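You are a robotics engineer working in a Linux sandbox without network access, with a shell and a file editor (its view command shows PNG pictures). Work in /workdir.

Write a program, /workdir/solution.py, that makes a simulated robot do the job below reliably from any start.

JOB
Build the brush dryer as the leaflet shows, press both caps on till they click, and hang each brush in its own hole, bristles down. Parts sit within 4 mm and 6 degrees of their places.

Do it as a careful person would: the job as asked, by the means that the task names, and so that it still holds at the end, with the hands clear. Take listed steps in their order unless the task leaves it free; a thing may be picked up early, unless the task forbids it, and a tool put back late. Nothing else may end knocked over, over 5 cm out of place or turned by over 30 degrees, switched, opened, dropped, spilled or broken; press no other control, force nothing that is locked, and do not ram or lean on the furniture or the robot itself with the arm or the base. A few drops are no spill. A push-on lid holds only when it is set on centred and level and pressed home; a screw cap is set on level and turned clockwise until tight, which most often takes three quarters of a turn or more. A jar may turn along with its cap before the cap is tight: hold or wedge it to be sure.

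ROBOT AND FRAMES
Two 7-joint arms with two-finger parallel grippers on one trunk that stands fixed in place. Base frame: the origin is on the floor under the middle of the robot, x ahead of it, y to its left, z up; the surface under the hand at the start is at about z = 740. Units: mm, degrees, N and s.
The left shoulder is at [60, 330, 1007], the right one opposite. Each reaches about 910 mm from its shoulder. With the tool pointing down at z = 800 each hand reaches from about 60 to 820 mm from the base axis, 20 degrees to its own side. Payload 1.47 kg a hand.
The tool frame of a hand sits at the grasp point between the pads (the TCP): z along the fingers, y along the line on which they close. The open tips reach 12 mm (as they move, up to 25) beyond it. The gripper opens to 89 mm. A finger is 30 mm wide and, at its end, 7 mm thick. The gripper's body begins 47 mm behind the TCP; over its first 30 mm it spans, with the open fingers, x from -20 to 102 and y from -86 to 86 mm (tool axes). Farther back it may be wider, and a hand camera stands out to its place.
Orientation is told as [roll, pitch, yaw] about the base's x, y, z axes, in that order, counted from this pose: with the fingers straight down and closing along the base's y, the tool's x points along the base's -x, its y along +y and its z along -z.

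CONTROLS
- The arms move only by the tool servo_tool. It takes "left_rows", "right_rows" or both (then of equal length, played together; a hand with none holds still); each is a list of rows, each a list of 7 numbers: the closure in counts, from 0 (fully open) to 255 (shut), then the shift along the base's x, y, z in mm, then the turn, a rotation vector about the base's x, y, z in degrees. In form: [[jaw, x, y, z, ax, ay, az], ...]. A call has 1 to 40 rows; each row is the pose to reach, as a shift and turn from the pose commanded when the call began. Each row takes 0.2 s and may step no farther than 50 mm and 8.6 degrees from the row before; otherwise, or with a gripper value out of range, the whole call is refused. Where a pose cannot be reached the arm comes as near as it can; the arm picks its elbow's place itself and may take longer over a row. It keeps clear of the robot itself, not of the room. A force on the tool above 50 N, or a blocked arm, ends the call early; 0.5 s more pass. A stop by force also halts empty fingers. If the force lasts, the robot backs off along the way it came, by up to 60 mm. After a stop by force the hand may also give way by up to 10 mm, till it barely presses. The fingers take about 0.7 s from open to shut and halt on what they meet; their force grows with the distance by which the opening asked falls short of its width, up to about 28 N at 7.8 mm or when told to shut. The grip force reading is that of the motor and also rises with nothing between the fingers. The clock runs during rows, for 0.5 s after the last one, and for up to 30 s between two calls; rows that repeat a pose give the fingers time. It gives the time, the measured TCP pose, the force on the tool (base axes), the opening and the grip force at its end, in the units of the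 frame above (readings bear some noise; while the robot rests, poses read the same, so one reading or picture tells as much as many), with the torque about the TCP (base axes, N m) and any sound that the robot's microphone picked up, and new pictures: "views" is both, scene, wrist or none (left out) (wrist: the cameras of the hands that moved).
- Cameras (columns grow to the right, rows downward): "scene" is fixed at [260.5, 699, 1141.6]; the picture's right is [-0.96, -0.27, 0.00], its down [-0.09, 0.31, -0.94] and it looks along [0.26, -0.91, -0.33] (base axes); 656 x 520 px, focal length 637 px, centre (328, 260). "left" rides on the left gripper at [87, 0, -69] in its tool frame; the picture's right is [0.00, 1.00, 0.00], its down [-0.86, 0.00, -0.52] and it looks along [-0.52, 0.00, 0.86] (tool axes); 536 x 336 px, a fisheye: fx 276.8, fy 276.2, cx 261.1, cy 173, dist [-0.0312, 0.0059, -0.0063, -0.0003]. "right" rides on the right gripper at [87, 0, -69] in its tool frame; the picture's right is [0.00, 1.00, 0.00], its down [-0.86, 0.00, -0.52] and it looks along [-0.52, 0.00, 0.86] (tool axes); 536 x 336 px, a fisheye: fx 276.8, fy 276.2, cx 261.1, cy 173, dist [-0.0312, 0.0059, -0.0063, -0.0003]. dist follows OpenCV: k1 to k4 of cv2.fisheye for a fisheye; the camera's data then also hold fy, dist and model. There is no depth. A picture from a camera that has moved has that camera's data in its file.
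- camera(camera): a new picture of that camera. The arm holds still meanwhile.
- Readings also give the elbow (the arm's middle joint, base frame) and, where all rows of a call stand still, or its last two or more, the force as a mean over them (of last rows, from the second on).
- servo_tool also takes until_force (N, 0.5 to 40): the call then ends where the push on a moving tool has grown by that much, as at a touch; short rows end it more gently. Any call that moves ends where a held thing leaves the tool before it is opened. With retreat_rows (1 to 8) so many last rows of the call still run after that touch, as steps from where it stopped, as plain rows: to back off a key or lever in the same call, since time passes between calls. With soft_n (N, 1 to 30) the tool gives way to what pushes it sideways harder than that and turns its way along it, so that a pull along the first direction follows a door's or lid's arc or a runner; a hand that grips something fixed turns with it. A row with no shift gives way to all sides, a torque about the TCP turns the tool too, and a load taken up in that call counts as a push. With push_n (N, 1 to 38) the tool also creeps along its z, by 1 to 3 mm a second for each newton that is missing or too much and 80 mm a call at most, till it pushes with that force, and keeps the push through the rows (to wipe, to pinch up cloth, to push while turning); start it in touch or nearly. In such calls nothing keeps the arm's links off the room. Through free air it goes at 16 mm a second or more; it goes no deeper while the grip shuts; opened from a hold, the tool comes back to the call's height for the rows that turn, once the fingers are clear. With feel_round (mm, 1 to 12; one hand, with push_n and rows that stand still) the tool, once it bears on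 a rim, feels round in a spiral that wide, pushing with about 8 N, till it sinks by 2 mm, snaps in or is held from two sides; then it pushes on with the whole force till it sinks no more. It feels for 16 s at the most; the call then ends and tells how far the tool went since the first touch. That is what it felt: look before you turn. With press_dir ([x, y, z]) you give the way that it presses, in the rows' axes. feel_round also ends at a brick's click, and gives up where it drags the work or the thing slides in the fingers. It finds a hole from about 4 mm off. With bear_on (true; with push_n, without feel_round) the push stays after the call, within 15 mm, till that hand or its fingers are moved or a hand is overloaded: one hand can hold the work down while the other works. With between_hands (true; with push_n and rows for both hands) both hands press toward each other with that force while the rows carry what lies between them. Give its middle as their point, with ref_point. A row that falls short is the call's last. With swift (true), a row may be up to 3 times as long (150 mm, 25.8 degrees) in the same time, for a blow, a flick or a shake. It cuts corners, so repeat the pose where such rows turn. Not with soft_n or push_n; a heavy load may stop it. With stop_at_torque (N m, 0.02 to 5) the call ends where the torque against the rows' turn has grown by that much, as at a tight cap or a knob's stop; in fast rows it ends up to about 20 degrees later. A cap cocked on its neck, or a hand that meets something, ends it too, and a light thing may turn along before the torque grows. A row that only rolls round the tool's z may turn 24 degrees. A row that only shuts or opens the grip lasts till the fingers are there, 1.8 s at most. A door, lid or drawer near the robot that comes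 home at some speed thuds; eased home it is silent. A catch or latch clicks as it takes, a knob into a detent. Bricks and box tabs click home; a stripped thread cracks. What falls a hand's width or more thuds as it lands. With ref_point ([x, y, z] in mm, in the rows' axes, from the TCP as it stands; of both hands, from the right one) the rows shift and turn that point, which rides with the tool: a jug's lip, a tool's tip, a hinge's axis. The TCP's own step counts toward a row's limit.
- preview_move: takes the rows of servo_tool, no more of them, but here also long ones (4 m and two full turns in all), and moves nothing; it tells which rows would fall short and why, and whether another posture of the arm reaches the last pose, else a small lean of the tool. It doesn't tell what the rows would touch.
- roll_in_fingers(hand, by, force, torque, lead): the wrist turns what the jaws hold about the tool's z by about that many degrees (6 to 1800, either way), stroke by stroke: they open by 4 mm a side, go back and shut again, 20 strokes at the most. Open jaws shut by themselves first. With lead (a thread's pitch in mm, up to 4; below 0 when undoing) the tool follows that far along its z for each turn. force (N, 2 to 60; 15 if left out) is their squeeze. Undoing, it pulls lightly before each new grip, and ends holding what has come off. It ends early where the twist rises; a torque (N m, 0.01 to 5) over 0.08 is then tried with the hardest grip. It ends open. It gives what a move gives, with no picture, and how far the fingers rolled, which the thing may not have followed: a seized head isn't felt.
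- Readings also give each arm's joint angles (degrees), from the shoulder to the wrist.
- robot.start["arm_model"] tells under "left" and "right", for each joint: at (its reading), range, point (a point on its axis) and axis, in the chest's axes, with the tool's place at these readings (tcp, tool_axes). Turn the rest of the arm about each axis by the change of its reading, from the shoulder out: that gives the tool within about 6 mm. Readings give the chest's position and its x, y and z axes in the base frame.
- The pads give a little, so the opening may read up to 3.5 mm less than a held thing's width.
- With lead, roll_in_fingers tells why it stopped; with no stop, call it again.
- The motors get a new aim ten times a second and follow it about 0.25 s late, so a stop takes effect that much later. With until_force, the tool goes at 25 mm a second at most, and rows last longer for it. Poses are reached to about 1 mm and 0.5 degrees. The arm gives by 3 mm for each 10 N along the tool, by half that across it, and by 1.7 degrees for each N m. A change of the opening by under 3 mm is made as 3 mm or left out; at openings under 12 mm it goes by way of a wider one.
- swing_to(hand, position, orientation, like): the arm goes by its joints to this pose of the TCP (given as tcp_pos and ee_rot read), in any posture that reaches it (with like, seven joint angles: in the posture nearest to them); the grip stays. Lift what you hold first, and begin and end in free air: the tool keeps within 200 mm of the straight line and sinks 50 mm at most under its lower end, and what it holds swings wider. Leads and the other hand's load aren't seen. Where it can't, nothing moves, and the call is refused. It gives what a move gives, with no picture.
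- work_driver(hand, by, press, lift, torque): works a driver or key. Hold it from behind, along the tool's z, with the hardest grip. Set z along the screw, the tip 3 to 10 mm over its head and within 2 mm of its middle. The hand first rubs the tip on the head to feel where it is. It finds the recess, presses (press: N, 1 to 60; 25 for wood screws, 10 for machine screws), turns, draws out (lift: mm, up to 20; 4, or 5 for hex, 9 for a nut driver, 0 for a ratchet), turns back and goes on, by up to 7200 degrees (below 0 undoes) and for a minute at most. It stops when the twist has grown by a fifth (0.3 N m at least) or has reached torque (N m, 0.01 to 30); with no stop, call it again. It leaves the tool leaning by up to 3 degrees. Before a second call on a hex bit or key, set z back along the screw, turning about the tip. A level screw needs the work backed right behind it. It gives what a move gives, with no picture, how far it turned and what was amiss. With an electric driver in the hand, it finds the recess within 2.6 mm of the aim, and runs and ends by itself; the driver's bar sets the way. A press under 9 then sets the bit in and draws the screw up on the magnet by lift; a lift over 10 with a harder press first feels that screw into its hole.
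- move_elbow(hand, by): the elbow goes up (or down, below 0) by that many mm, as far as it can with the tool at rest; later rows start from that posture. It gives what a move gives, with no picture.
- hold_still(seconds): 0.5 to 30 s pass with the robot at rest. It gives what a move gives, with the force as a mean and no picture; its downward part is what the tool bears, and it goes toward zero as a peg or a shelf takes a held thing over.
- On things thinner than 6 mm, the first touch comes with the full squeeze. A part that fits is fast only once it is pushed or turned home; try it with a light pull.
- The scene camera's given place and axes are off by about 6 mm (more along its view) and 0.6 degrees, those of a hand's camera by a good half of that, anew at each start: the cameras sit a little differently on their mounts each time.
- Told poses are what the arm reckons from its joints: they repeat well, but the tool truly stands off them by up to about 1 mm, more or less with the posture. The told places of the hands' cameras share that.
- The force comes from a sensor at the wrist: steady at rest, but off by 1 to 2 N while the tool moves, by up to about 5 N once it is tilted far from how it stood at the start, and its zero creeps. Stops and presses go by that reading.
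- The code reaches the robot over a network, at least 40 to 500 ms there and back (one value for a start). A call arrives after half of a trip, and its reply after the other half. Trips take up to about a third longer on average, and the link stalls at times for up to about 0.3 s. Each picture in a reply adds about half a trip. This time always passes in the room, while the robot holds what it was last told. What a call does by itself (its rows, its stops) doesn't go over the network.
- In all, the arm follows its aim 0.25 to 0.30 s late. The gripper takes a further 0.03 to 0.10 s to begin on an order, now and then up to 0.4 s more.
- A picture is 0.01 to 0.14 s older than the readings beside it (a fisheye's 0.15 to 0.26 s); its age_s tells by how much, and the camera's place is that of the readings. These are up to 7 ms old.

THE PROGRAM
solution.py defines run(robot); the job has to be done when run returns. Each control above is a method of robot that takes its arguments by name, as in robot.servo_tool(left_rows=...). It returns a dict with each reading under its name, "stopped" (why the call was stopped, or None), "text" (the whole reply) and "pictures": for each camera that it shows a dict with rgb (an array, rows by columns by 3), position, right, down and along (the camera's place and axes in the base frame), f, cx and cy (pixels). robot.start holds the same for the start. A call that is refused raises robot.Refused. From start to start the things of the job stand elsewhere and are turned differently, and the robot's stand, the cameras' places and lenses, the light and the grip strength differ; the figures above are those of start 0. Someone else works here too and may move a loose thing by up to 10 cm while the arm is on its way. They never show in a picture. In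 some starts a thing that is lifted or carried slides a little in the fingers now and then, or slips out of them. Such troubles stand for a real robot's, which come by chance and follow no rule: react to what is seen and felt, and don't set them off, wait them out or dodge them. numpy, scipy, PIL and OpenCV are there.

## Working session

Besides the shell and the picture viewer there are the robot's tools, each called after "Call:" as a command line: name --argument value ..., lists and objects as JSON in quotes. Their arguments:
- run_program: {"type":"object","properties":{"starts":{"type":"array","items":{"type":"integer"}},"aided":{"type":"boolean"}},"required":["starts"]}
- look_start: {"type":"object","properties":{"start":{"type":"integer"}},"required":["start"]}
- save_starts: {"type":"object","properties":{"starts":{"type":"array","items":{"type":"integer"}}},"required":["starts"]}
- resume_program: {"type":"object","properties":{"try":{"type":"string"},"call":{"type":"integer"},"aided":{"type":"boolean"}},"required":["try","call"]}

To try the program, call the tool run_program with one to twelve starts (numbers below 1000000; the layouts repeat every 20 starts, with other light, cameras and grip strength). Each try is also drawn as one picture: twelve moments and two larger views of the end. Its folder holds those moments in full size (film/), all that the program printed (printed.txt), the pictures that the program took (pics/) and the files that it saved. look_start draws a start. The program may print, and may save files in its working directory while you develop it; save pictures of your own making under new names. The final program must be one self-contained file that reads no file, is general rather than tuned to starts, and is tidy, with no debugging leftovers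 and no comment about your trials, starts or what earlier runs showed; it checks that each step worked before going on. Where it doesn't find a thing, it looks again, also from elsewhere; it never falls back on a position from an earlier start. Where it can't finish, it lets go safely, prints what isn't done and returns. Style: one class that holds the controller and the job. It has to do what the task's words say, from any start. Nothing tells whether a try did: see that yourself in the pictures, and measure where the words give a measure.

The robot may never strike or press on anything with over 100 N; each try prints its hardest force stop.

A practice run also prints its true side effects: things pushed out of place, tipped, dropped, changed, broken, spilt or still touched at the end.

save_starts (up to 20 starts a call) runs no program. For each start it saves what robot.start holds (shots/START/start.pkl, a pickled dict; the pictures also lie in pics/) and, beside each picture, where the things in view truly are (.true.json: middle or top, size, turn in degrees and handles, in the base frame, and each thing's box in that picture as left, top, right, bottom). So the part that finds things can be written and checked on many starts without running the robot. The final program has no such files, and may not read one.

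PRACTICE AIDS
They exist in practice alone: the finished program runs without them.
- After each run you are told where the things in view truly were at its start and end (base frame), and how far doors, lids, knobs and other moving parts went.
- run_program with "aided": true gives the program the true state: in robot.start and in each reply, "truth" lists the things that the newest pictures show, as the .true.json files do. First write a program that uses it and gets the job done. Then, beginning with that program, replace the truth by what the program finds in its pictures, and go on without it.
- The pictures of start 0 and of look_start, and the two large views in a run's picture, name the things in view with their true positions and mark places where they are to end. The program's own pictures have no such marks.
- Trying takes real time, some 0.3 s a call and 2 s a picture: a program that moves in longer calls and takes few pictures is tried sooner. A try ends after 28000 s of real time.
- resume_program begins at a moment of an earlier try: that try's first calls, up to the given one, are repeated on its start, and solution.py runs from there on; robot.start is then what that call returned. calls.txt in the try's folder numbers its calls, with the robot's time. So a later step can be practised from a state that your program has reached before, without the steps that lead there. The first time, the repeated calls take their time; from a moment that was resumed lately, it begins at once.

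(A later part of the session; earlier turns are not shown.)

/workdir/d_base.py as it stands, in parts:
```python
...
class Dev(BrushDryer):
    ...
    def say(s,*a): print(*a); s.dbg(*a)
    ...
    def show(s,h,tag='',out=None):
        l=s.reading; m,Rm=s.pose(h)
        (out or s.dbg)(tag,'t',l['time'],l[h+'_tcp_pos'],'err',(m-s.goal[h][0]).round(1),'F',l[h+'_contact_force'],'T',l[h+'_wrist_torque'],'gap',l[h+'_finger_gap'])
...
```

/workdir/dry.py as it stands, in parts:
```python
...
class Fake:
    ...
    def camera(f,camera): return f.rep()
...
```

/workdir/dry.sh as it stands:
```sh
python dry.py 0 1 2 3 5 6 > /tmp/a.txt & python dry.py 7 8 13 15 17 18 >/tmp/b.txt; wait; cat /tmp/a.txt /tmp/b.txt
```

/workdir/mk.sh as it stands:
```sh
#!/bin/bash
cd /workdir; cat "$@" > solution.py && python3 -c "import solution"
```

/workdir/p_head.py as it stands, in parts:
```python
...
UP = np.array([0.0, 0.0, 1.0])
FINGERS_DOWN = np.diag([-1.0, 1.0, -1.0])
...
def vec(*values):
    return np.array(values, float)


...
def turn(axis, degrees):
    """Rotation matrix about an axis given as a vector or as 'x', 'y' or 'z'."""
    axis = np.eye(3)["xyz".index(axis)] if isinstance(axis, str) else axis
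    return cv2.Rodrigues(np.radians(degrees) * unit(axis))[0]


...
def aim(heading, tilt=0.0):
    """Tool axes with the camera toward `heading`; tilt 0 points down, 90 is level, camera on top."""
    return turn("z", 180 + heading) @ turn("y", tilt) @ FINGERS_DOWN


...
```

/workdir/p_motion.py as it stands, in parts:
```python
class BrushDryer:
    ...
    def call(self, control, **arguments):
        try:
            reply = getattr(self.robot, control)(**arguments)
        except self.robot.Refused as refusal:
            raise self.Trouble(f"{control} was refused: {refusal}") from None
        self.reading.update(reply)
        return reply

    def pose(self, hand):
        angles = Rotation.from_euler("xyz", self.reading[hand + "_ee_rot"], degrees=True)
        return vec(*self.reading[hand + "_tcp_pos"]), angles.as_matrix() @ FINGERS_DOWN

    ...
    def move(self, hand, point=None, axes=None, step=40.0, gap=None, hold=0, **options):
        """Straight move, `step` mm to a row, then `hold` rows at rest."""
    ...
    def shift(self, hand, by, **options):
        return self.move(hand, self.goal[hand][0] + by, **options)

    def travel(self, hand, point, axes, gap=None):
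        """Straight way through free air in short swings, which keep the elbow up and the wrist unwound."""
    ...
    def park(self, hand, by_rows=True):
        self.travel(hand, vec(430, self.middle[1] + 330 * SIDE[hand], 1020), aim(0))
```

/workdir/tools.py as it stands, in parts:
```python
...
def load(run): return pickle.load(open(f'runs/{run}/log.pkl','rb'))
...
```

```bash
cd /workdir
tail -22 runs/017_start27/full.txt | cut -c1-330; echo; grep -v "^   " runs/017_start25/full.txt | tail -8 | cut -c1-220; grep ">>" runs/017_start25/full.txt | cut -c1-200 | sort -k3 | awk '{$1="";$2="";print}' | uniq -c | sort -rn | head
```

```text
pushed t 187.3 [475.6, -21.1, 894.4] err [0. 0. 0.] F [-1.8, -1.0, 15.8] T [-0.01, 0.03, -0.01] gap 0.0
pushed t 189.5 [478.2, -19.9, 894.1] err [0. 0. 0.] F [-1.4, -2.1, 23.4] T [-0.02, 0.08, 0.01] gap 0.0
     >> 191.7 heard: snap
pushed t 191.7 [478.4, -20.3, 893.4] err [0. 0. 0.] F [-3.0, -4.2, 30.3] T [-0.07, 0.2, -0.08] gap 0.0
snap at 31
pink ins t 220.7 [458.2, 182.0, 895.5] err [ 0.7  0.9 -0. ] F [0.4, 0.0, -0.5] T [0.01, -0.15, 0.01] gap 22.2
black ins t 254.6 [457.9, 144.4, 895.0] err [ 0.3 -0.3 -0. ] F [0.1, -0.7, 1.5] T [-0.01, 0.14, 0.11] gap 19.9
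teal ins t 287.5 [458.1, 109.5, 895.7] err [ 0.5 -0.2 -0. ] F [0.1, -0.8, 0.9] T [0.02, 0.08, 0.12] gap 18.3
TROUBLE teal 20.7 out of reach) gap 25.0 at [ -10.    8. 1005.]
[(array([ 55.,  17., 868.]), -74.0, 0)]
k(h)
                      ~~~~~~~^^^^^^^^^^^^^^^^^^^^^^^^^^^^^
  File "solution.py", line 168, in shift
    return self.move(hand, self.goal[hand][0] + by, **options)
           ~~~~~~~~~^^^^^^^^^^^^^^^^^^^^^^^^^^^^^^^^^^^^^^^^^^
  File "solution.py", line 165, in move
    return self.play(hand, path + path[-1:] * hold, **options)
           ~~~~~~~~~^^^^^^^^^^^^^^^^^^^^^^^^^^^^^^^^^^^^^^^^^^
  File "solution.py", line 145, in play
    raise self.Trouble(f"the {hand} hand did not arrive ({stopped or 'out of reach'})")
<run_path>.BrushDryer.Trouble: the left hand did not arrive (out of reach)


snap at 15
pink ins t 259.9 [657.3, -18.7, 895.9] err [-0.2  0.2 -0. ] F [-0.8, -0.1, -1.0] T [0.02, -0.11, 0.05] gap 22.3
black ins t 298.9 [658.5, -55.6, 895.5] err [ 0.9 -0.3 -0. ] F [0.0, -0.1, 0.8] T [-0.02, 0.02, 0.01] gap 20.2
SLID teal standoff [-0. -2. -0.] tilt 0
teal ins t 335.1 [658.4, -90.4, 895.3] err [ 0.8 -0.1 -0. ] F [0.3, 0.0, 0.3] T [-0.02, 0.02, 0.02] gap 18.0
red ins t 376.0 [657.8, -121.9, 896.0] err [ 0.4  0.6 -0. ] F [-1.0, 0.0, -0.3] T [-0.01, -0.1, -0.01] gap 15.8
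purple ins t 416.2 [657.9, -159.0, 895.6] err [ 0.4 -0.1 -0. ] F [-0.4, 0.2, 1.1] T [0.01, 0.04, 0.03] gap 14.0
yellow ins t 454.8 [657.9, -192.3, 895.9] err [ 0.5  0.2 -0. ] F [-1.0, 0.1, -0.6] T [0.0, -0.13, -0.01] gap 12.2
      2   heard: snap
```

View /workdir/runs/017_start25/film.png

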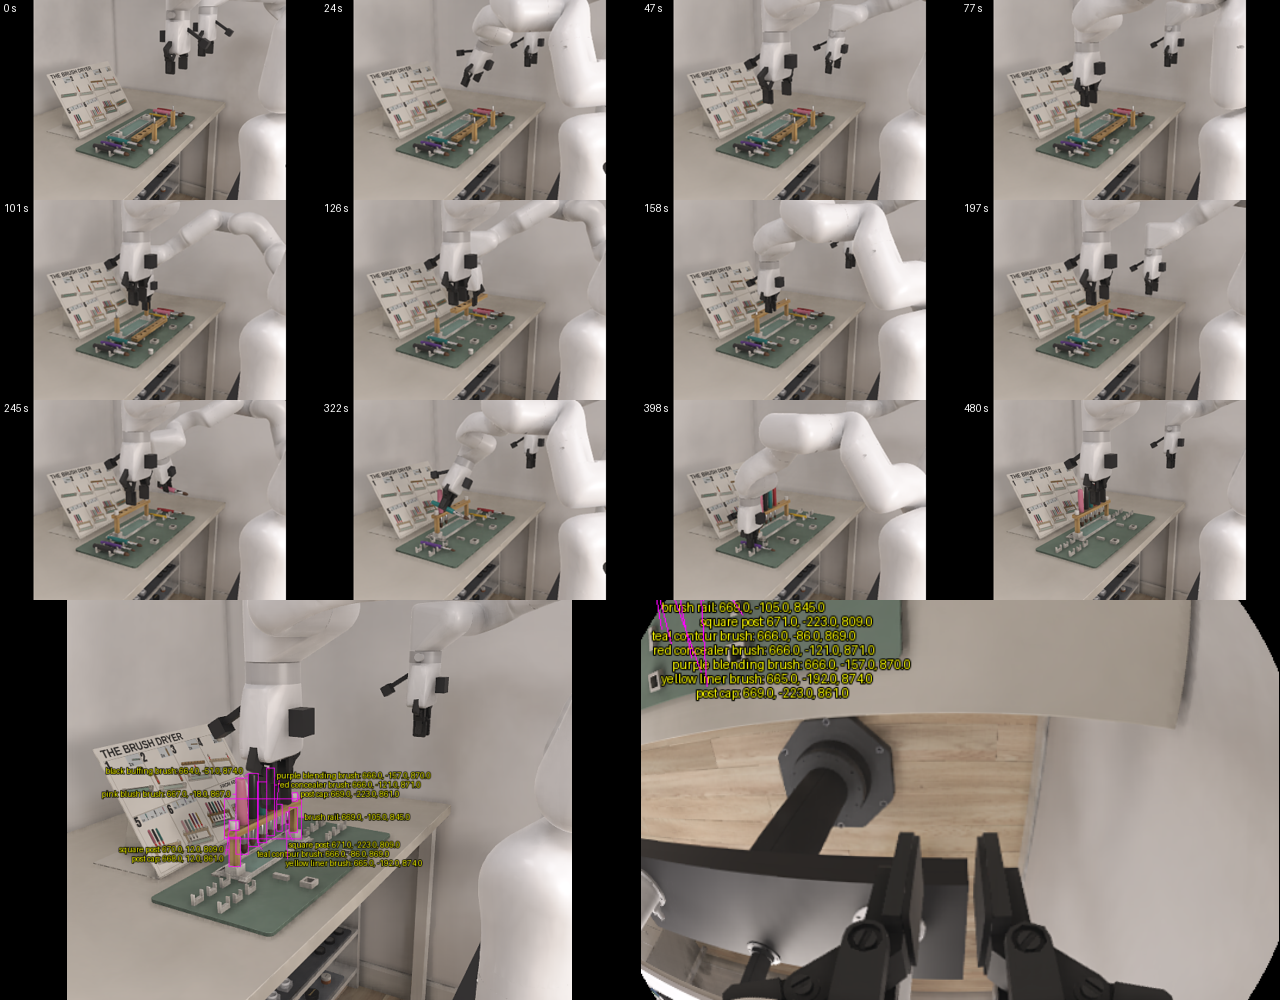

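```bash
cd /workdir && python -c "
from tools import *
L=load('017_start25')
for e in L:
    if e['tag'] in('end','yellow set','purple set','red set','teal set','black set','pink set'): print(e['tag'],[(t['name'][:6],t['centre'],t['tilt']) for t in e['truth'] if t['name'][:4] in('brus','pink','drye','yell') and 'leaf' not in t['name']])
L=load('017_start27')
for e in L[-8:]:
    r=e['read']; print(e['tag'],r['left_tcp_pos'],r['left_joint angles'],r['left_elbow'])
"; tail -9 runs/017_start27/calls.txt
cat > solution.py <<'E'
def run(robot):
    print(robot.start['text'])
    for d in ([0,0,15],[10,0,0],[-10,0,0],[0,0,-30],[0,20,0]):
        print(d,robot.preview_move(left_rows=[[100,*d,0,0,0]])['text'][-300:])
E
```

```text
pink set [('brush ', [674.0, -105.0, 845.0], 0), ('pink b', [674.0, -18.0, 866.0], 0), ('yellow', [608.0, -270.0, 764.0], 90), ('dryer ', [673.0, -105.0, 761.0], 0)]
black set [('brush ', [674.0, -105.0, 845.0], 0), ('pink b', [674.0, -17.0, 866.0], 0), ('yellow', [608.0, -270.0, 764.0], 90), ('dryer ', [673.0, -105.0, 761.0], 0)]
teal set [('brush ', [674.0, -105.0, 845.0], 0), ('pink b', [674.0, -17.0, 866.0], 0), ('yellow', [608.0, -270.0, 764.0], 90), ('dryer ', [673.0, -105.0, 761.0], 0)]
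red set [('brush ', [674.0, -105.0, 845.0], 0), ('pink b', [674.0, -17.0, 866.0], 0), ('yellow', [608.0, -270.0, 764.0], 90), ('dryer ', [673.0, -105.0, 761.0], 0)]
purple set [('brush ', [674.0, -105.0, 845.0], 0), ('pink b', [674.0, -17.0, 866.0], 0), ('yellow', [608.0, -270.0, 764.0], 90), ('dryer ', [673.0, -105.0, 761.0], 0)]
yellow set [('brush ', [673.0, -105.0, 845.0], 0), ('pink b', [674.0, -17.0, 866.0], 2), ('yellow', [674.0, -195.0, 874.0], 5), ('dryer ', [673.0, -104.0, 761.0], 0)]
end [('brush ', [674.0, -106.0, 845.0], 0), ('pink b', [674.0, -20.0, 872.0], 5), ('yellow', [674.0, -192.0, 874.0], 2), ('dryer ', [673.0, -106.0, 761.0], 0)]
end [('brush ', [673.0, -106.0, 845.0], 1), ('pink b', [673.0, -18.0, 870.0], 1), ('yellow', [673.0, -193.0, 874.0], 2), ('dryer ', [673.0, -106.0, 761.0], 0)]
end [('brush ', [672.0, -106.0, 845.0], 0), ('pink b', [672.0, -19.0, 866.0], 1), ('yellow', [672.0, -193.0, 874.0], 1), ('dryer ', [673.0, -105.0, 761.0], 0)]
black above [457.9, 145.1, 981.8] [57.4, -9.5, -4.8, 159.0, -114.2, 77.3, 151.9] [65.0, 330.0, 1305.0]
black set [417.8, 137.6, 895.1] [61.3, 9.3, 1.7, 158.5, -106.6, 86.8, 168.0] [106.1, 242.1, 1288.0]
teal look [429.4, 292.2, 878.9] [-5.6, -10.8, 4.4, 144.7, 21.0, 48.5, -15.8] [57.1, 326.0, 1305.0]
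teal gripped [429.6, 266.0, 782.2] [-1.9, 4.1, 7.1, 148.4, 30.8, 29.8, -22.2] [132.9, 326.2, 1295.1]
teal standoff [393.1, 112.1, 981.3] [67.4, -10.5, 2.0, 160.3, -99.2, 84.1, 150.2] [57.9, 331.0, 1305.1]
teal above [458.2, 110.3, 981.5] [60.5, -4.6, -3.8, 153.8, -110.5, 78.4, 151.1] [76.9, 307.1, 1303.1]
teal set [418.0, 103.2, 895.8] [63.9, 12.5, 2.1, 153.1, -103.9, 87.0, 166.0] [109.0, 225.9, 1281.9]
dropped [408.0, 102.8, 1005.3] [63.3, -12.5, 3.5, 157.5, -100.7, 81.9, 146.0] [52.1, 340.1, 1303.9]
227 287.5 s servo_tool
228 288.9 s servo_tool
229 290.2 s servo_tool
230 290.3 s camera
231 291.5 s servo_tool
232 294.1 s hold_still
233 294.1 s camera
234 295.3 s servo_tool
235 296.1 s servo_tool
```

Call:
resume_program --try "017_start27" --call 235

```text
start 27: the program ran to its end; ended at 296 s after 5 calls; force stops 0; side effects: none; picture: runs/018_start27/film.png
truly, at the start (base frame, mm): brush rail middle [380.0, 95.0, 765.0], turned -90.0 degrees; square post middle [314.0, 180.0, 802.0], turned -90.0 degrees; square post middle [314.0, 10.0, 802.0], turned -90.0 degrees; pink blush brush middle [400.0, -112.0, 769.0], turned -90.0 degrees; black buffing brush middle [403.0, 346.0, 768.0], turned -90.0 degrees; teal contour brush middle [402.0, 262.0, 767.0], turned -90.0 degrees; red concealer brush middle [405.0, -154.0, 766.0], turned -90.0 degrees; purple blending brush middle [404.0, 304.0, 765.0], turned -90.0 degrees; yellow liner brush middle [408.0, -70.0, 764.0], turned -90.0 degrees; post cap middle [262.0, 111.0, 749.0], turned 108.0 degrees; post cap middle [252.0, 43.0, 749.0], turned 129.0 degrees; dryer foot middle [473.0, 95.0, 761.0], turned -90.0 degrees; green work board middle [418.0, 95.0, 756.0], turned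 -90.0 degrees; dryer leaflet middle [726.0, 48.0, 873.0], turned -94.0 degrees
truly, at the end (base frame, mm): brush rail middle [474.0, 95.0, 845.0], turned -90.0 degrees; square post middle [473.0, 213.0, 808.0], turned -90.0 degrees; square post middle [473.0, -23.0, 808.0], turned -90.0 degrees; pink blush brush middle [474.0, 183.0, 866.0], turned -93.0 degrees; black buffing brush middle [473.0, 148.0, 869.0], turned -89.0 degrees; teal contour brush middle [473.0, 112.0, 868.0], turned -74.0 degrees; red concealer brush middle [405.0, -154.0, 766.0], turned -90.0 degrees; purple blending brush middle [404.0, 304.0, 765.0], turned -90.0 degrees; yellow liner brush middle [408.0, -70.0, 764.0], turned -90.0 degrees; post cap middle [473.0, 213.0, 861.0], turned 108.0 degrees; post cap middle [473.0, -23.0, 861.0], turned 129.0 degrees; dryer foot middle [473.0, 95.0, 761.0], turned -90.0 degrees; green work board middle [418.0, 95.0, 756.0], turned -90.0 degrees; dryer leaflet middle [726.0, 48.0, 873.0], turned -94.0 degrees
time: 296.1
left_tcp_pos: [407.9, 102.9, 1020.6]
left_ee_rot: [114.8, 90.0, -55.2]
left_contact_force: [0.1, -0.9, 0.2]
left_wrist_torque: [0.02, 0.04, 0.11]
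left_finger_gap: 60.1
left_gripper_force: 0.0
left_joint angles: [63.1, -15.4, 3.5, 157.4, -100.3, 81.0, 143.1]
left_elbow: [45.0, 352.9, 1302.9]
right_tcp_pos: [430.3, -235.0, 1020.5]
right_ee_rot: [0.2, 0.2, -180.0]
right_contact_force: [0.0, -0.7, 0.1]
right_wrist_torque: [0.09, -0.01, 0.01]
right_finger_gap: 28.9
right_gripper_force: 0.1
right_joint angles: [14.1, -18.7, 0.4, 127.0, -0.1, 71.4, 14.5]
right_elbow: [16.8, -340.0, 1301.1]
left joints allow a turn about the tool's z of: [310.0, -30.0]
chest position: [0.2, 0.1, 1006.9]
chest axes: [[1.0, 0.0, 0.0], [0.0, 1.0, 0.0], [0.0, 0.0, 1.0]]
[0, 0, 15] every row is in reach
[10, 0, 0] every row is in reach
[-10, 0, 0] every row is in reach
[0, 0, -30] every row is in reach
[0, 20, 0] every row is in reach
```

```bash
cd /workdir && python -c "
from tools import *
exec(open('p_head.py').read())
for run in('017_start27','017_start25'):
  for e in load(run):
    if e['cam']=='scene' or not e['read']: continue
    a=e['read'][e['cam']+'_ee_rot']
    if abs(a[1])>80:
        A=Rotation.from_euler('xyz',a,degrees=True).as_matrix()@FINGERS_DOWN
        p=e['pic']; print(e['tag'],a,round(np.degrees(np.arctan2(A[1,2],A[0,2])),1),round(np.degrees(np.arctan2(p['along'][1],p['along'][0])),1))
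" | head -32
```

```text
pink standoff [75.6, 90.0, -99.3] 5.1 5.0
pink above [56.6, 89.9, -118.3] 5.1 4.9
pink set [55.1, 90.0, -119.9] 5.0 5.0
black standoff [-126.5, 89.8, 63.5] 10.0 10.2
black above [-111.8, 89.9, 78.4] 10.2 10.4
black set [-110.7, 89.8, 79.4] 10.1 10.3
teal standoff [-27.7, 90.0, 162.0] 9.7 9.8
teal above [-40.4, 90.0, 149.5] 9.9 10.0
teal set [140.7, 90.0, -29.4] 9.9 9.9
pink standoff [32.5, 90.0, -142.4] 5.1 5.1
pink above [37.3, 89.8, -137.5] 5.2 5.1
pink set [-177.4, 90.0, 7.6] 5.0 5.1
black standoff [-15.0, 90.0, 175.1] 10.1 10.2
black above [-168.7, 90.0, 21.2] 9.9 10.3
black set [62.8, 90.0, -106.7] 10.5 10.2
teal standoff [-7.3, 90.0, -177.5] 9.8 10.2
teal above [-71.2, 90.0, 118.7] 9.9 10.2
teal set [-64.4, 90.0, 125.6] 10.0 10.2
red standoff [129.1, 89.8, -51.1] -0.2 -0.2
red above [122.3, 89.9, -57.9] -0.2 -0.2
red set [-21.8, 89.7, 158.1] -0.1 0.0
purple standoff [-128.6, 90.0, 56.3] 4.9 5.1
purple above [-112.2, 90.0, 72.6] 4.8 5.2
purple set [177.5, 90.0, 2.5] 5.0 5.2
yellow standoff [147.3, 89.9, -32.7] 0.0 0.0
yellow above [120.5, 89.8, -59.5] 0.0 -0.0
yellow set [139.0, 89.9, -41.0] 0.0 0.1
```

```bash
cd /workdir && cat runs/010_start0/solution.py | tail -32 | cut -c1-260; cat runs/010_start0/printed.txt | cut -c1-250 | head -40; python -c "
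from tools import *
import glob
for r in sorted(glob.glob('runs/011_*'))+['runs/015_start25']:
    L=load(r[5:]); print(r,[ (e['tag'],[(t['centre'][2],t['tilt']) for t in (e['truth'] or []) if t['name'][:4] in('pink','yell')]) for e in L[-4:]])
"
```

```text
    def watch(s,tag,n=1,dt=.5,cam='scene'):
        for k in range(n):
            if k: s.upd(s.r.hold_still(seconds=dt))
            r=s.pic(cam)
            print(tag,s.last['time'],' '.join(f"{t['name'][:4] if 'rail' not in t['name'] else 'rail'}{[int(c) for c in t['centre']]}{int(t['yaw'])}/{t['tilt']}" for t in r['truth'] if 'brush' in t['name'] and t['centre'][2]>800))
BR={'pink':('right',-207,769,87.5,5),'black':('left',251,768,52.5,10),'teal':('left',167,767,17.5,10),'red':('right',-249,766,-17.5,0),'purple':('left',209,765,-52.5,5),'yellow':('right',-165,764,-87.5,0)}
PARK={'left':V(330,330,1020),'right':V(330,-330,1020)}
def hang(x,n,bx=518.4,by=-55,off=(0,0),hy2=None,back=True):
    h,y,z,hy,az=BR[n]; D=aim(0); up=V(0,0,1); fx=bx+55
    if hy2 is not None: hy=hy2
    roll={'teal':-15,'yellow':15}.get(n,0)
    R=rot('x',roll)@D; g=V(bx+11,by+y,z); p=g-16*R[:,2]
    x.move(h,V(p[0],p[1]-roll*3,1020),R)
    x.move(h,p-R[:,2]*100,R,gap=34); x.move(h,p,step=20)
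    x.move(h,gap=0,hold=3)
    x.rel(h,up*20,step=10); x.move(h,V(p[0]-40,p[1]-roll*3,1000))
    R=aim(az,90)
    hole=V(fx+off[0],by+hy+off[1],852)
    x.glide(h,hole+V(-70,0,170),R,-120,130)
    x.move(h,hole+up*135-16*R[:,2]); x.move(h,hole+up*118-16*R[:,2],step=5)
    x.rel(h,-up*82,step=3,until_force=3); x.show(h,'ins')
    w=x.last[h+'_finger_gap']
    x.move(h,gap=w+7,hold=2); x.rel(h,-R[:,2]*40,step=10)
    x.rel(h,V(-20,0,130))
    if back: x.glide(h,PARK[h],D)
def run(robot):
    x=X(robot)
    x.move('right',PARK['right'],aim(0))
    for n in ('yellow','pink','black','teal','red','purple'):
        hang(x,n); x.watch(n,2,3)
    x.watch(n,2,3)
    x.save()
  glide right 21 [  42.  -16.   -4.  156. -135.   60.  152.] 0.0 -> [0.4, -19.2, 36.9, 154.7, -133.4, 51.7, 160.7] [-0.2  1.  -0.9] box [ 458. -355.  959.] [ 526. -142. 1024.]
     >> stopped in row 28 (right hand): the force on the tool changed by as much as was asked; the commanded pose now lies on the row's line, as far along as the tool got
ins t 157.9 [557.7, -142.4, 895.3] err [0.3 0.1 0. ] [-0.  -0.   0.3] F [-1.3, -1.0, -0.6] T [-0.02, -0.11, 0.13] gap 12.4 27.9
  glide right 21 [  0. -42.   0. 144.  -0.  78.   0.] 0.0 -> [14.9, -42.8, -10.9, 143.4, -7.4, 79.1, 8.3] [0.  0.8 0.2] box [ 330. -411. 1012.] [ 510. -171. 1076.]
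yellow 166.9 rail[574, -55, 845]-90/0 yell[573, -142, 873]-115/0
yellow 170.5 rail[574, -55, 845]-90/0 yell[573, -142, 873]-115/0
  glide right 18 [  58.    5.   -2.  134. -121.   66.  146.] 0.0 -> [35.3, 5.4, 21.2, 134.4, -122.2, 67.3, 145.3] [0.1 0.3 0.2] box [ 488. -272.  976.] [ 550.   32. 1023.]
     >> stopped in row 28 (right hand): the force on the tool changed by as much as was asked; the commanded pose now lies on the row's line, as far along as the tool got
ins t 193.1 [558.6, 31.0, 895.7] err [ 1.1 -0.1  0. ] [ 0.  -0.   0.1] F [-1.3, -0.7, -0.2] T [0.0, -0.13, 0.05] gap 22.1 27.7
  glide right 20 [  0. -42.   0. 144.  -0.  78.   0.] 0.0 -> [34.0, -47.0, -24.4, 142.9, -17.5, 81.9, 19.6] [ 0.   0.5 -0.6] box [ 330. -368. 1010.] [ 531.   -9. 1052.]
pink 202.8 rail[574, -55, 845]-90/0 pink[574, 32, 866]-99/0 yell[574, -143, 874]-124/1
pink 206.4 rail[574, -55, 845]-90/0 pink[574, 32, 866]-99/0 yell[574, -143, 874]-124/1
  glide left 17 [  61.    9.   -1.  130. -106.   77.  141.] 0.0 -> [22.8, 10.8, 38.5, 130.8, -109.0, 82.4, 139.4] [-0.2  1.  -0.1] box [480.  -2. 965.] [ 524.  211. 1022.]
     >> stopped in row 28 (left hand): the force on the tool changed by as much as was asked; the commanded pose now lies on the row's line, as far along as the tool got
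ins t 229.4 [557.5, -4.9, 894.5] err [-0.1  0.4  0. ] [-0. -0. -0.] F [-0.5, 0.2, 0.3] T [0.01, -0.03, -0.04] gap 20.0 28.0
  glide left 21 [  0. -42.   0. 144.   0.  78.   0.] 0.0 -> [14.8, -43.5, -10.8, 144.0, -7.6, 78.8, 8.3] [-1.4 -0.2 -0.9] box [ 330.   21. 1007.] [ 516.  359. 1036.]
black 239.4 rail[574, -54, 845]-90/0 pink[574, 34, 866]9/0 blac[574, -2, 869]-90/0 yell[574, -141, 873]107/0
black 243.1 rail[574, -54, 845]-90/0 pink[574, 34, 866]9/0 blac[574, -2, 869]-90/0 yell[574, -141, 873]107/0
  glide left 19 [  63.   14.   -1.  124. -103.   78.  139.] 0.0 -> [48.6, 14.1, 14.5, 124.1, -105.3, 81.0, 138.7] [-1.   0.  -1.2] box [469. -38. 944.] [ 522.  180. 1022.]
     >> stopped in row 28 (left hand): the force on the tool changed by as much as was asked; the commanded pose now lies on the row's line, as far along as the tool got
ins t 266.3 [557.8, -40.5, 894.5] err [ 0.2 -0.2  0. ] [-0. -0.  0.] F [0.3, 0.7, 0.5] T [0.03, -0.01, -0.06] gap 18.4 28.1
  glide left 19 [  0. -42.   0. 144.   0.  78.   0.] 0.0 -> [37.3, -48.9, -26.3, 143.1, -19.7, 82.8, 21.5] [-1.3 -0.2  0.2] box [ 330.  -10. 1010.] [ 522.  346. 1038.]
teal 275.2 rail[570, -57, 845]-90/1 pink[569, 32, 867]-80/5 blac[570, -4, 870]-100/1 teal[572, -39, 869]-75/4 yell[569, -145, 874]82/3
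teal 278.8 rail[572, -56, 845]-90/0 pink[571, 31, 866]-103/1 blac[571, -4, 869]-143/1 teal[571, -37, 869]-81/5 yell[572, -141, 874]-14/5
  glide right 18 [  50.   -7.   -2.  148. -125.   65.  149.] 0.0 -> [49.5, -6.9, -1.7, 147.7, -125.4, 64.8, 149.4] [ 0.5  0.3 -0.1] box [ 484. -321.  979.] [ 536.  -72. 1024.]
     >> stopped in row 28 (right hand): the force on the tool changed by as much as was asked; the commanded pose now lies on the row's line, as far along as the tool got
ins t 303.9 [558.0, -72.0, 895.9] err [0.6 0.5 0. ] [0.5 0.1 0.3] F [-1.3, -0.6, 0.0] T [-0.04, -0.06, 0.08] gap 16.1 28.1
  glide right 20 [  0. -42.   0. 144.  -0.  78.   0.] 0.0 -> [49.8, -53.4, -33.9, 141.8, -26.3, 86.8, 29.9] [ 0.   0.4 -0.1] box [ 330. -383. 1003.] [ 515. -105. 1041.]
red 313.5 rail[573, -54, 845]-90/0 pink[573, 33, 866]171/0 blac[573, -2, 869]-175/0 teal[573, -37, 868]-134/0 red [573, -71, 870]-101/0 yell[573, -142, 873]-166/0
red 317.2 rail[573, -54, 845]-90/0 pink[573, 33, 866]171/0 blac[573, -2, 869]-175/0 teal[573, -37, 868]-134/0 red [573, -71, 870]-101/0 yell[573, -142, 873]-166/0
  glide left 16 [  66.   21.   -1.  114. -104.   75.  137.] 0.0 -> [78.9, 21.2, -16.1, 114.1, -101.7, 71.1, 137.5] [-0.9  0.   0.4] box [ 489. -108.  978.] [ 538.  157. 1022.]
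     >> stopped in row 28 (left hand): the force on the tool changed by as much as was asked; the commanded pose now lies on the row's line, as far along as the tool got
ins t 342.5 [556.4, -108.6, 895.3] err [-1.1  0.3  0. ] [ 0.1 -0.  -0. ] F [-0.1, 0.2, 0.6] T [0.0, 0.0, -0.04] gap 14.0 27.9
  glide left 18 [  0. -42.   0. 144.   0.  78.   0.] 0.0 -> [57.6, -58.7, -37.2, 141.7, -31.3, 90.6, 35.5] [-1.9 -0.8 -0.3] box [ 330.  -76. 1012.] [ 541.  336. 1031.]
purple 350.8 rail[573, -54, 845]-90/0 pink[573, 33, 866]171/0 blac[573, -2, 869]-175/0 teal[573, -37, 868]-134/0 red [573, -71, 870]-101/0 purp[574, -107, 870]-96/0 yell[573, -142, 873]-166/0
purple 354.5 rail[573, -54, 845]-90/0 pink[573, 33, 866]171/0 blac[573, -2, 869]-175/0 teal[573, -37, 868]-134/0 red [573, -71, 870]-101/0 purp[574, -107, 870]-96/0 yell[573, -142, 873]-166/0
purple 354.5 rail[573, -54, 845]-90/0 pink[573, 33, 866]171/0 blac[573, -2, 869]-175/0 teal[573, -37, 868]-134/0 red [573, -71, 870]-101/0 purp[574, -107, 870]-96/0 yell[573, -142, 873]-166/0
purple 358.2 rail[573, -54, 845]-90/0 pink[573, 33, 866]171/0 blac[573, -2, 869]-175/0 teal[573, -37, 868]-134/0 red [573, -71, 870]-101/0 purp[574, -107, 870]-96/0 yell[573, -142, 873]-166/0
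runs/011_start1 [('yellow held', [(866.0, 0), (1000.0, 0)]), ('yellow above', [(866.0, 0), (948.0, 0)]), ('', [(866.0, 0), (873.0, 0)]), ('', [(866.0, 0), (873.0, 0)])]
runs/011_start13 [('yellow held', [(866.0, 0), (1001.0, 0)]), ('yellow above', [(866.0, 0), (949.0, 0)]), ('', [(866.0, 0), (873.0, 0)]), ('', [(866.0, 0), (873.0, 0)])]
runs/011_start2 [('yellow held', [(866.0, 0), (999.0, 0)]), ('yellow above', [(866.0, 0), (948.0, 0)]), ('', [(866.0, 0), (873.0, 0)]), ('', [(866.0, 0), (873.0, 0)])]
runs/011_start5 [('yellow held', [(763.0, 99), (1000.0, 1)]), ('yellow above', [(763.0, 99), (948.0, 1)]), ('', [(763.0, 99), (758.0, 100)]), ('', [(763.0, 99), (758.0, 100)])]
runs/011_start7 [('yellow held', [(866.0, 0), (1000.0, 0)]), ('yellow above', [(866.0, 0), (948.0, 0)]), ('', [(866.0, 0), (873.0, 0)]), ('', [(866.0, 0), (873.0, 0)])]
runs/011_start9 [('yellow held', [(759.0, 90), (1000.0, 0)]), ('yellow above', [(759.0, 90), (949.0, 0)]), ('', [(759.0, 90), (874.0, 7)]), ('', [(759.0, 90), (874.0, 3)])]
runs/015_start25 [('end', [(866.0, 0), (873.0, 0)]), ('end', [(866.0, 0), (873.0, 0)]), ('end', [(866.0, 0), (873.0, 0)]), ('end', [(866.0, 0), (873.0, 0)])]
```

```bash
cd /workdir && tail -32 runs/017_start25/calls.txt | tr '\n' ';'; cat > e4.py <<'E'
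class Exp(Dev):
    def watch(s,tag,n=3,dt=.7):
        o=[]
        for k in range(n):
            s.call('hold_still',seconds=dt); r=s.robot.camera(camera='scene'); T={t['name'][:4]:t for t in r['truth']}
            o.append(' '.join(f"{k[0]}{T[k]['centre'][0]-673:.0f},{T[k]['yaw']:.0f}/{T[k]['tilt']}" for k in('pink','yell') if k in T))
        s.say(tag,s.reading['time'],' | '.join(o))
    def job(s):
        s.bx,s.by=bx,by=618.4,-105; s.middle=vec(bx,by); s.jaw={'left':0,'right':170}
        s.watch('free',4,2)
        for h,sg in (('right',-1),('left',1)):
            pin=vec(bx+55,by+118*sg,0); R=turn('x',-25*sg)@aim(0)
            s.travel(h,pin+UP*869.5-R[:,2]*150,R,gap=0); s.move(h,pin+UP*878-R[:,2]*24.4)
            s.shift(h,-UP*15,step=1.5,until_force=5); s.show(h,'press',s.say)
            s.watch('held',4)
            s.shift(h,UP*6,step=.5); s.shift(h,-R[:,2]*130); s.watch('let go',4,2); s.park(h)
E
./mk.sh p_head.py p_motion.py d_base.py e4.py
```

```text
306 433.8 s servo_tool;307 435.7 s servo_tool;308 435.8 s camera;309 437.1 s servo_tool;310 438.6 s servo_tool;311 440.3 s swing_to;312 442.0 s swing_to;313 443.6 s swing_to;314 445.5 s swing_to;315 445.6 s camera;316 446.7 s servo_tool;317 446.9 s camera;318 447.8 s servo_tool;319 454.8 s servo_tool;320 456.2 s servo_tool;321 457.7 s servo_tool;322 457.8 s camera;323 459.3 s servo_tool;324 461.4 s swing_to;325 463.0 s swing_to;326 464.7 s swing_to;327 466.6 s swing_to;328 468.4 s swing_to;329 470.6 s swing_to;330 472.2 s hold_still;331 472.4 s camera;332 474.1 s hold_still;333 474.2 s camera;334 475.9 s hold_still;335 476.0 s camera;336 477.5 s swing_to;337 480.0 s swing_to;
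```

Call:
resume_program --try "017_start25" --call 337 --aided true

```text
start 25: the program ran to its end; ended at 559 s after 58 calls; force stops 1, the hardest at 50 N; side effects: dryer teal does not stay where it was left; dryer red does not stay where it was left; picture: runs/019_start25/film.png
truly, at the start (base frame, mm): brush rail middle [580.0, -105.0, 765.0], turned -90.0 degrees; square post middle [514.0, -20.0, 802.0], turned -90.0 degrees; square post middle [514.0, -190.0, 802.0], turned -90.0 degrees; pink blush brush middle [600.0, -312.0, 769.0], turned -90.0 degrees; black buffing brush middle [603.0, 146.0, 768.0], turned -90.0 degrees; teal contour brush middle [602.0, 62.0, 767.0], turned -90.0 degrees; red concealer brush middle [605.0, -354.0, 766.0], turned -90.0 degrees; purple blending brush middle [604.0, 104.0, 765.0], turned -90.0 degrees; yellow liner brush middle [608.0, -270.0, 764.0], turned -90.0 degrees; post cap middle [453.0, -253.0, 749.0], turned -105.0 degrees; post cap middle [482.0, 66.0, 756.0], turned 40.0 degrees; green work board middle [618.0, -105.0, 756.0], turned -90.0 degrees
truly, at the end (base frame, mm): brush rail middle [671.0, -108.0, 846.0], turned -90.0 degrees; square post middle [671.0, 12.0, 809.0], turned -89.0 degrees; square post middle [672.0, -225.0, 809.0], turned -90.0 degrees; pink blush brush middle [670.0, -18.0, 869.0], turned 11.0 degrees; black buffing brush middle [670.0, -56.0, 870.0], turned -130.0 degrees; teal contour brush middle [671.0, -90.0, 869.0], turned -48.0 degrees; red concealer brush middle [670.0, -125.0, 872.0], turned 113.0 degrees; purple blending brush middle [670.0, -159.0, 871.0], turned 46.0 degrees; yellow liner brush middle [670.0, -194.0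, 874.0], turned 125.0 degrees; post cap middle [672.0, -227.0, 861.0], turned -105.0 degrees; post cap middle [670.0, 10.0, 861.0], turned 41.0 degrees
free 491.2 p5,-176/3 y9,-124/8 | p5,117/5 y6,-126/6 | p-1,124/5 y-1,-79/1 | p2,147/4 y1,123/1
press t 499.7 [673.4, -234.6, 893.2] err [ 0.  -1.3 -0. ] F [0.1, -0.1, -0.6] T [0.05, 0.02, 0.02] gap 0.0
held 505.6 p4,109/3 y3,-121/3 | p-3,123/3 y-3,-100/3 | p0,129/3 y-1,-148/3 | p-4,170/2 y-7,150/5
let go 522.3 p-1,15/2 y0,101/4 | p-3,45/3 y-3,64/3 | p5,145/1 y8,-99/6 | p3,-104/5 y1,-130/1
press t 534.1 [674.2, 23.0, 893.2] err [ 0.8 -0.3 -0. ] F [0.4, -0.2, 1.1] T [0.04, -0.01, 0.0] gap 0.0
held 539.8 p0,-121/1 y-2,-150/4 | p0,-161/1 y0,-101/2 | p-2,-148/5 y-3,-142/6 | p-3,-130/3 y-4,-145/2
let go 555.7 p3,-118/5 y3,32/3 | p0,-105/3 y-3,-47/5 | p0,-167/2 y1,-11/3 | p-7,-168/8 y-6,51/2
```

```bash
cd /workdir
cut -c1-250 runs/019_start25/full.txt; tail -3 runs/019_start25/printed.txt | cut -c1-200; sed -n '338,400p' runs/019_start25/calls.txt | tr '\n' ';' | cut -c1-1500
```

```text
free 491.2 p5,-176/3 y9,-124/8 | p5,117/5 y6,-126/6 | p-1,124/5 y-1,-79/1 | p2,147/4 y1,123/1
press t 499.7 [673.4, -234.6, 893.2] err [ 0.  -1.3 -0. ] F [0.1, -0.1, -0.6] T [0.05, 0.02, 0.02] gap 0.0
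held 505.6 p4,109/3 y3,-121/3 | p-3,123/3 y-3,-100/3 | p0,129/3 y-1,-148/3 | p-4,170/2 y-7,150/5
let go 522.3 p-1,15/2 y0,101/4 | p-3,45/3 y-3,64/3 | p5,145/1 y8,-99/6 | p3,-104/5 y1,-130/1
press t 534.1 [674.2, 23.0, 893.2] err [ 0.8 -0.3 -0. ] F [0.4, -0.2, 1.1] T [0.04, -0.01, 0.0] gap 0.0
     >> 539.8 stops so far: 1, the hardest at 50 N | stopped (left hand): the force on the tool passed its limit at 50 N (the readings are from after the stop); the commanded pose is now the measured one
held 539.8 p0,-121/1 y-2,-150/4 | p0,-161/1 y0,-101/2 | p-2,-148/5 y-3,-142/6 | p-3,-130/3 y-4,-145/2
     >> 543.0 stops so far: 1, the hardest at 50 N
     >> 544.6 stops so far: 1, the hardest at 50 N
     >> 547.3 stops so far: 1, the hardest at 50 N
     >> 550.1 stops so far: 1, the hardest at 50 N
     >> 552.9 stops so far: 1, the hardest at 50 N
     >> 555.7 stops so far: 1, the hardest at 50 N
let go 555.7 p3,-118/5 y3,32/3 | p0,-105/3 y-3,-47/5 | p0,-167/2 y1,-11/3 | p-7,-168/8 y-6,51/2
     >> 557.5 stops so far: 1, the hardest at 50 N
     >> 558.8 stops so far: 1, the hardest at 50 N
press t 534.1 [674.2, 23.0, 893.2] err [ 0.8 -0.3 -0. ] F [0.4, -0.2, 1.1] T [0.04, -0.01, 0.0] gap 0.0
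held 539.8 p0,-121/1 y-2,-150/4 | p0,-161/1 y0,-101/2 | p-2,-148/5 y-3,-142/6 | p-3,-130/3 y-4,-145/2
let go 555.7 p3,-118/5 y3,32/3 | p0,-105/3 y-3,-47/5 | p0,-167/2 y1,-11/3 | p-7,-168/8 y-6,51/2
338 482.6 s hold_still;339 482.8 s camera;340 485.5 s hold_still;341 485.6 s camera;342 488.3 s hold_still;343 488.4 s camera;344 491.2 s hold_still;345 491.3 s camera;346 492.4 s servo_tool;347 494.5 s swing_to;348 496.0 s swing_to;349 497.3 s servo_tool;350 499.7 s servo_tool;351 501.0 s hold_still;352 501.1 s camera;353 502.5 s hold_still;354 502.6 s camera;355 504.1 s hold_still;356 504.2 s camera;357 505.6 s hold_still;358 505.7 s camera;359 509.6 s servo_tool;360 511.2 s servo_tool;361 513.9 s hold_still;362 514.0 s camera;363 516.7 s hold_still;364 516.8 s camera;365 519.5 s hold_still;366 519.6 s camera;367 522.3 s hold_still;368 522.4 s camera;369 524.0 s swing_to;370 526.1 s swing_to;371 527.2 s servo_tool;372 528.5 s swing_to;373 530.1 s swing_to;374 531.5 s servo_tool;375 534.1 s servo_tool;376 535.4 s hold_still;377 535.6 s camera;378 537.0 s hold_still;379 537.1 s camera;380 538.5 s hold_still;381 538.8 s camera;382 539.8 s hold_still;383 539.9 s camera;384 543.0 s servo_tool;385 544.6 s servo_tool;386 547.3 s hold_still;387 547.4 s camera;388 550.1 s hold_still;389 550.2 s camera;390 552.9 s hold_still;391 553.0 s camera;392 555.7 s hold_still;393 555.8 s camera;394 557.5 s swing_to;395 558.8 s swing_to;
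```

View /workdir/runs/019_start25/film.png

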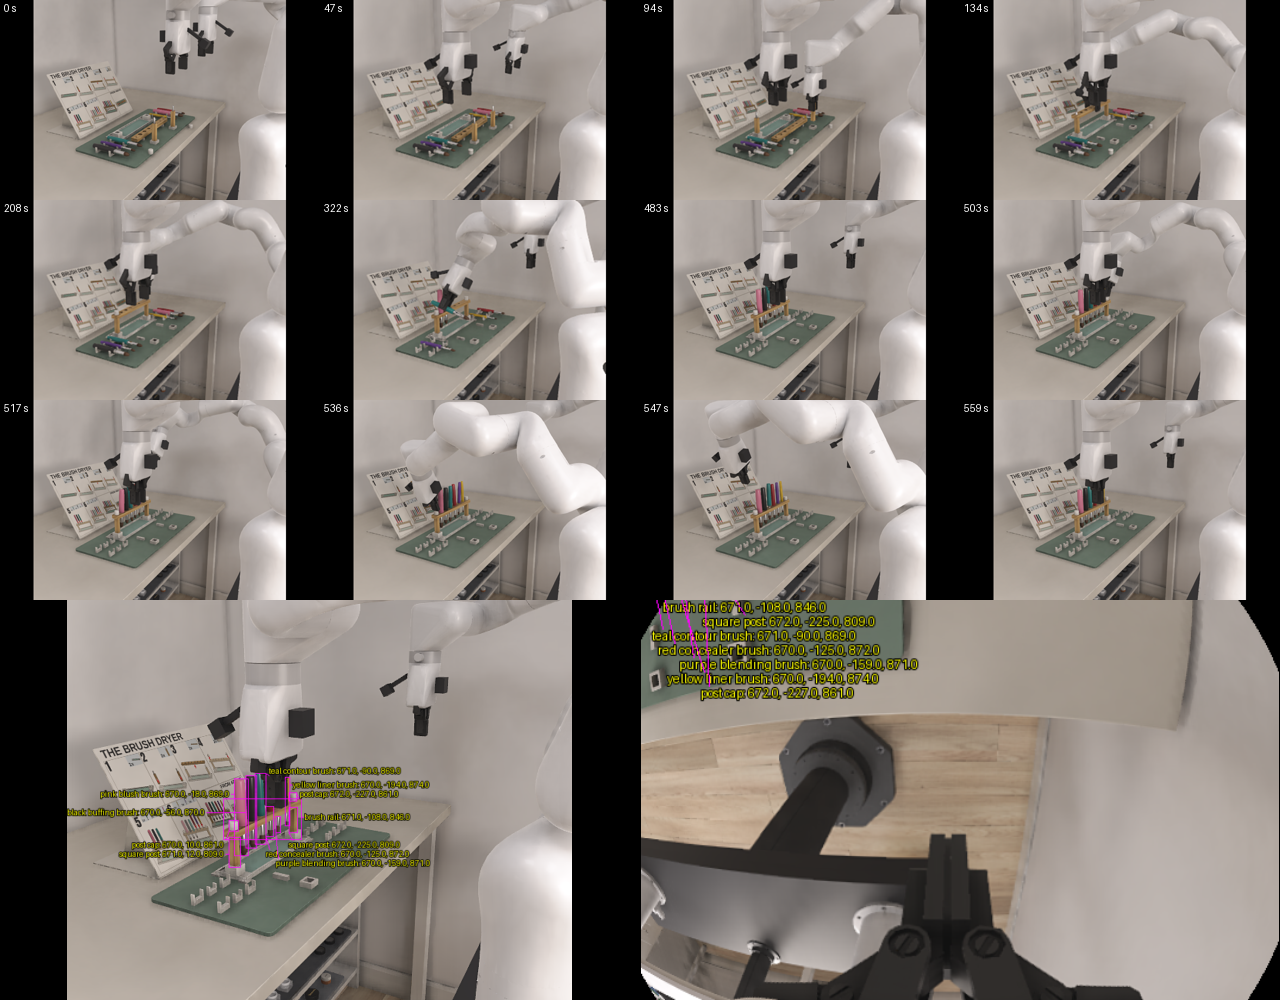

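```bash
cd /workdir; cat > e4.py <<'E'
class Exp(Dev):
    def watch(s,n=2,dt=.5):
        o=[]; bad=False
        for k in range(n):
            if k: s.call('hold_still',seconds=dt)
            r=s.robot.camera(camera='scene'); T={t['name'][:4]:t for t in r['truth']}
            o.append(' '.join(f"{k[0]}{T[k]['centre'][0]-673:.0f},{T[k]['yaw']:.0f}/{T[k]['tilt']}" for k in('pink','yell') if k in T))
            bad=any(T[k]['tilt']>0 for k in('pink','yell') if k in T)
        return ' | '.join(o)+(' BAD' if bad else '')
    def job(s):
        s.bx,s.by=bx,by=618.4,-105; s.middle=vec(bx,by); s.jaw={'left':0,'right':255}; h='right'
        R=aim(0,90); q=vec(657.4,-192.5,900); s.move(h,q+UP*80,R); s.move(h,q,step=6)
        for dx,dy,dz in ((0,0,0),(0,0,-1),(0,0,1),(1,0,0),(-1,0,0),(0,1,0),(0,-1,0),(0,0,0),(0,0,-1),(0,0,2)):
            s.move(h,q+vec(dx,dy,0),step=3); s.move(h,vec(q[0]+dx,q[1]+dy,895.5+dz),step=1.5,hold=3)
            a=(s.pose(h)[0]-q).round(1); F=s.reading['right_contact_force']; w0=s.watch(1)
            s.move(h,gap=19.4); w=s.watch(3)
            s.say((dx,dy,dz),a,F,w0,'>>',w)
            s.move(h,vec(q[0],q[1],895.5)); s.move(h,gap=0,hold=3)
            if 'BAD' in w: s.say('   regrip',s.watch(3,1.5),s.reading['right_contact_force'])
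E
./mk.sh p_head.py p_motion.py d_base.py e4.py
```

```text
(no output)
```

Call:
resume_program --try "017_start25" --call 318 --aided true

```text
start 25: the program ran to its end; ended at 568 s after 132 calls; force stops 0; side effects: dryer yellow is still touched; picture: runs/020_start25/film.png
truly, at the start (base frame, mm): brush rail middle [580.0, -105.0, 765.0], turned -90.0 degrees; square post middle [514.0, -20.0, 802.0], turned -90.0 degrees; square post middle [514.0, -190.0, 802.0], turned -90.0 degrees; pink blush brush middle [600.0, -312.0, 769.0], turned -90.0 degrees; black buffing brush middle [603.0, 146.0, 768.0], turned -90.0 degrees; teal contour brush middle [602.0, 62.0, 767.0], turned -90.0 degrees; red concealer brush middle [605.0, -354.0, 766.0], turned -90.0 degrees; purple blending brush middle [604.0, 104.0, 765.0], turned -90.0 degrees; yellow liner brush middle [608.0, -270.0, 764.0], turned -90.0 degrees; post cap middle [453.0, -253.0, 749.0], turned -105.0 degrees; post cap middle [482.0, 66.0, 756.0], turned 40.0 degrees; green work board middle [618.0, -105.0, 756.0], turned -90.0 degrees
truly, at the end (base frame, mm): brush rail middle [673.0, -105.0, 845.0], turned -90.0 degrees; square post middle [673.0, 13.0, 808.0], turned -90.0 degrees; square post middle [673.0, -223.0, 808.0], turned -90.0 degrees; pink blush brush middle [673.0, -18.0, 866.0], turned 33.0 degrees; black buffing brush middle [672.0, -52.0, 869.0], turned 37.0 degrees; teal contour brush middle [673.0, -88.0, 868.0], turned 12.0 degrees; red concealer brush middle [673.0, -123.0, 870.0], turned 40.0 degrees; purple blending brush middle [673.0, -158.0, 870.0], turned -12.0 degrees; yellow liner brush middle [674.0, -193.0, 873.0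], turned -13.0 degrees; post cap middle [673.0, -223.0, 861.0], turned -105.0 degrees; post cap middle [555.0, -1.0, 758.0], turned 95.0 degrees; dryer foot middle [673.0, -105.0, 761.0], turned -90.0 degrees; green work board middle [618.0, -105.0, 756.0], turned -90.0 degrees; dryer leaflet middle [913.0, -115.0, 873.0], turned -88.0 degrees
(0, 0, 0) [ 0.3  0.1 -4.2] [-1.0, -0.2, -0.3] p1,-93/0 y1,-116/0 >> p1,-93/0 y1,-117/0 | p1,-93/0 y1,-117/0 | p1,-93/0 y1,-117/0
(0, 0, -1) [ 0.4  0.2 -4.3] [-1.0, 0.1, 1.4] p1,-93/0 y1,-117/0 >> p1,-93/0 y1,-117/0 | p1,-93/0 y1,-117/0 | p1,-93/0 y1,-117/0
(0, 0, 1) [ 0.9 -0.1 -3.7] [-0.9, 0.0, -1.2] p1,-93/0 y1,-117/0 >> p1,-93/0 y1,-119/0 | p1,-93/0 y1,-119/0 | p1,-93/0 y1,-119/0
(1, 0, 0) [ 1.6  0.5 -4.3] [-1.0, -0.1, -1.4] p1,-93/0 y1,-119/0 >> p1,-93/0 y0,-121/0 | p1,-93/0 y0,-121/0 | p1,-93/0 y0,-121/0
(-1, 0, 0) [-0.5  0.5 -4.1] [-0.6, -0.1, -0.4] p0,-94/0 y-2,-122/0 >> p-4,-100/4 y0,-103/0 | p1,-101/1 y4,58/6 | p-2,-102/4 y0,49/1 BAD
   regrip p2,-74/3 y1,60/1 | p4,-97/6 y1,60/0 | p0,-57/2 y1,60/0 BAD [-1.0, 0.1, -1.2]
(0, 1, 0) [ 0.3  1.3 -4.3] [-0.8, -0.1, -1.3] p1,-79/0 y1,59/0 >> p4,-101/2 y2,8/1 | p-5,-150/5 y-7,0/7 | p0,165/4 y2,5/2 BAD
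   regrip p0,168/3 y2,1/2 | p-1,168/4 y2,3/2 | p2,143/5 y1,4/2 BAD [-1.2, -0.1, -0.8]
(0, -1, 0) [ 0.6 -0.9 -4.5] [-0.9, 0.0, -0.8] p-1,172/1 y1,-8/3 BAD >> p7,171/9 y8,56/9 | p-1,169/2 y-1,31/3 | p-1,167/1 y-1,39/3 BAD
   regrip p-1,162/3 y-1,56/0 | p1,72/5 y-1,56/2 | p-1,56/2 y-1,56/2 BAD [-0.9, -0.1, -1.2]
(0, 0, 0) [ 0.1  0.4 -4.1] [-1.0, -0.1, -1.3] p-1,58/0 y-1,56/2 BAD >> p-1,58/0 y-1,57/1 | p-1,58/0 y0,81/1 | p-1,58/0 y-1,81/0
(0, 0, -1) [ 0.8  0.3 -4.2] [-1.3, -0.3, 1.5] p-1,58/0 y0,80/0 >> p0,39/3 y0,0/2 | p0,10/1 y-1,-14/3 | p1,22/2 y2,-9/2 BAD
   regrip p0,33/0 y1,-15/0 | p0,33/0 y1,-15/0 | p0,33/0 y1,-15/0 [-0.9, 0.1, -1.2]
(0, 0, 2) [ 0.6  0.3 -2.1] [-1.0, 0.0, -1.2] p0,33/0 y1,-15/0 >> p0,33/0 y1,-13/0 | p0,33/0 y1,-13/0 | p0,33/0 y1,-13/0
```

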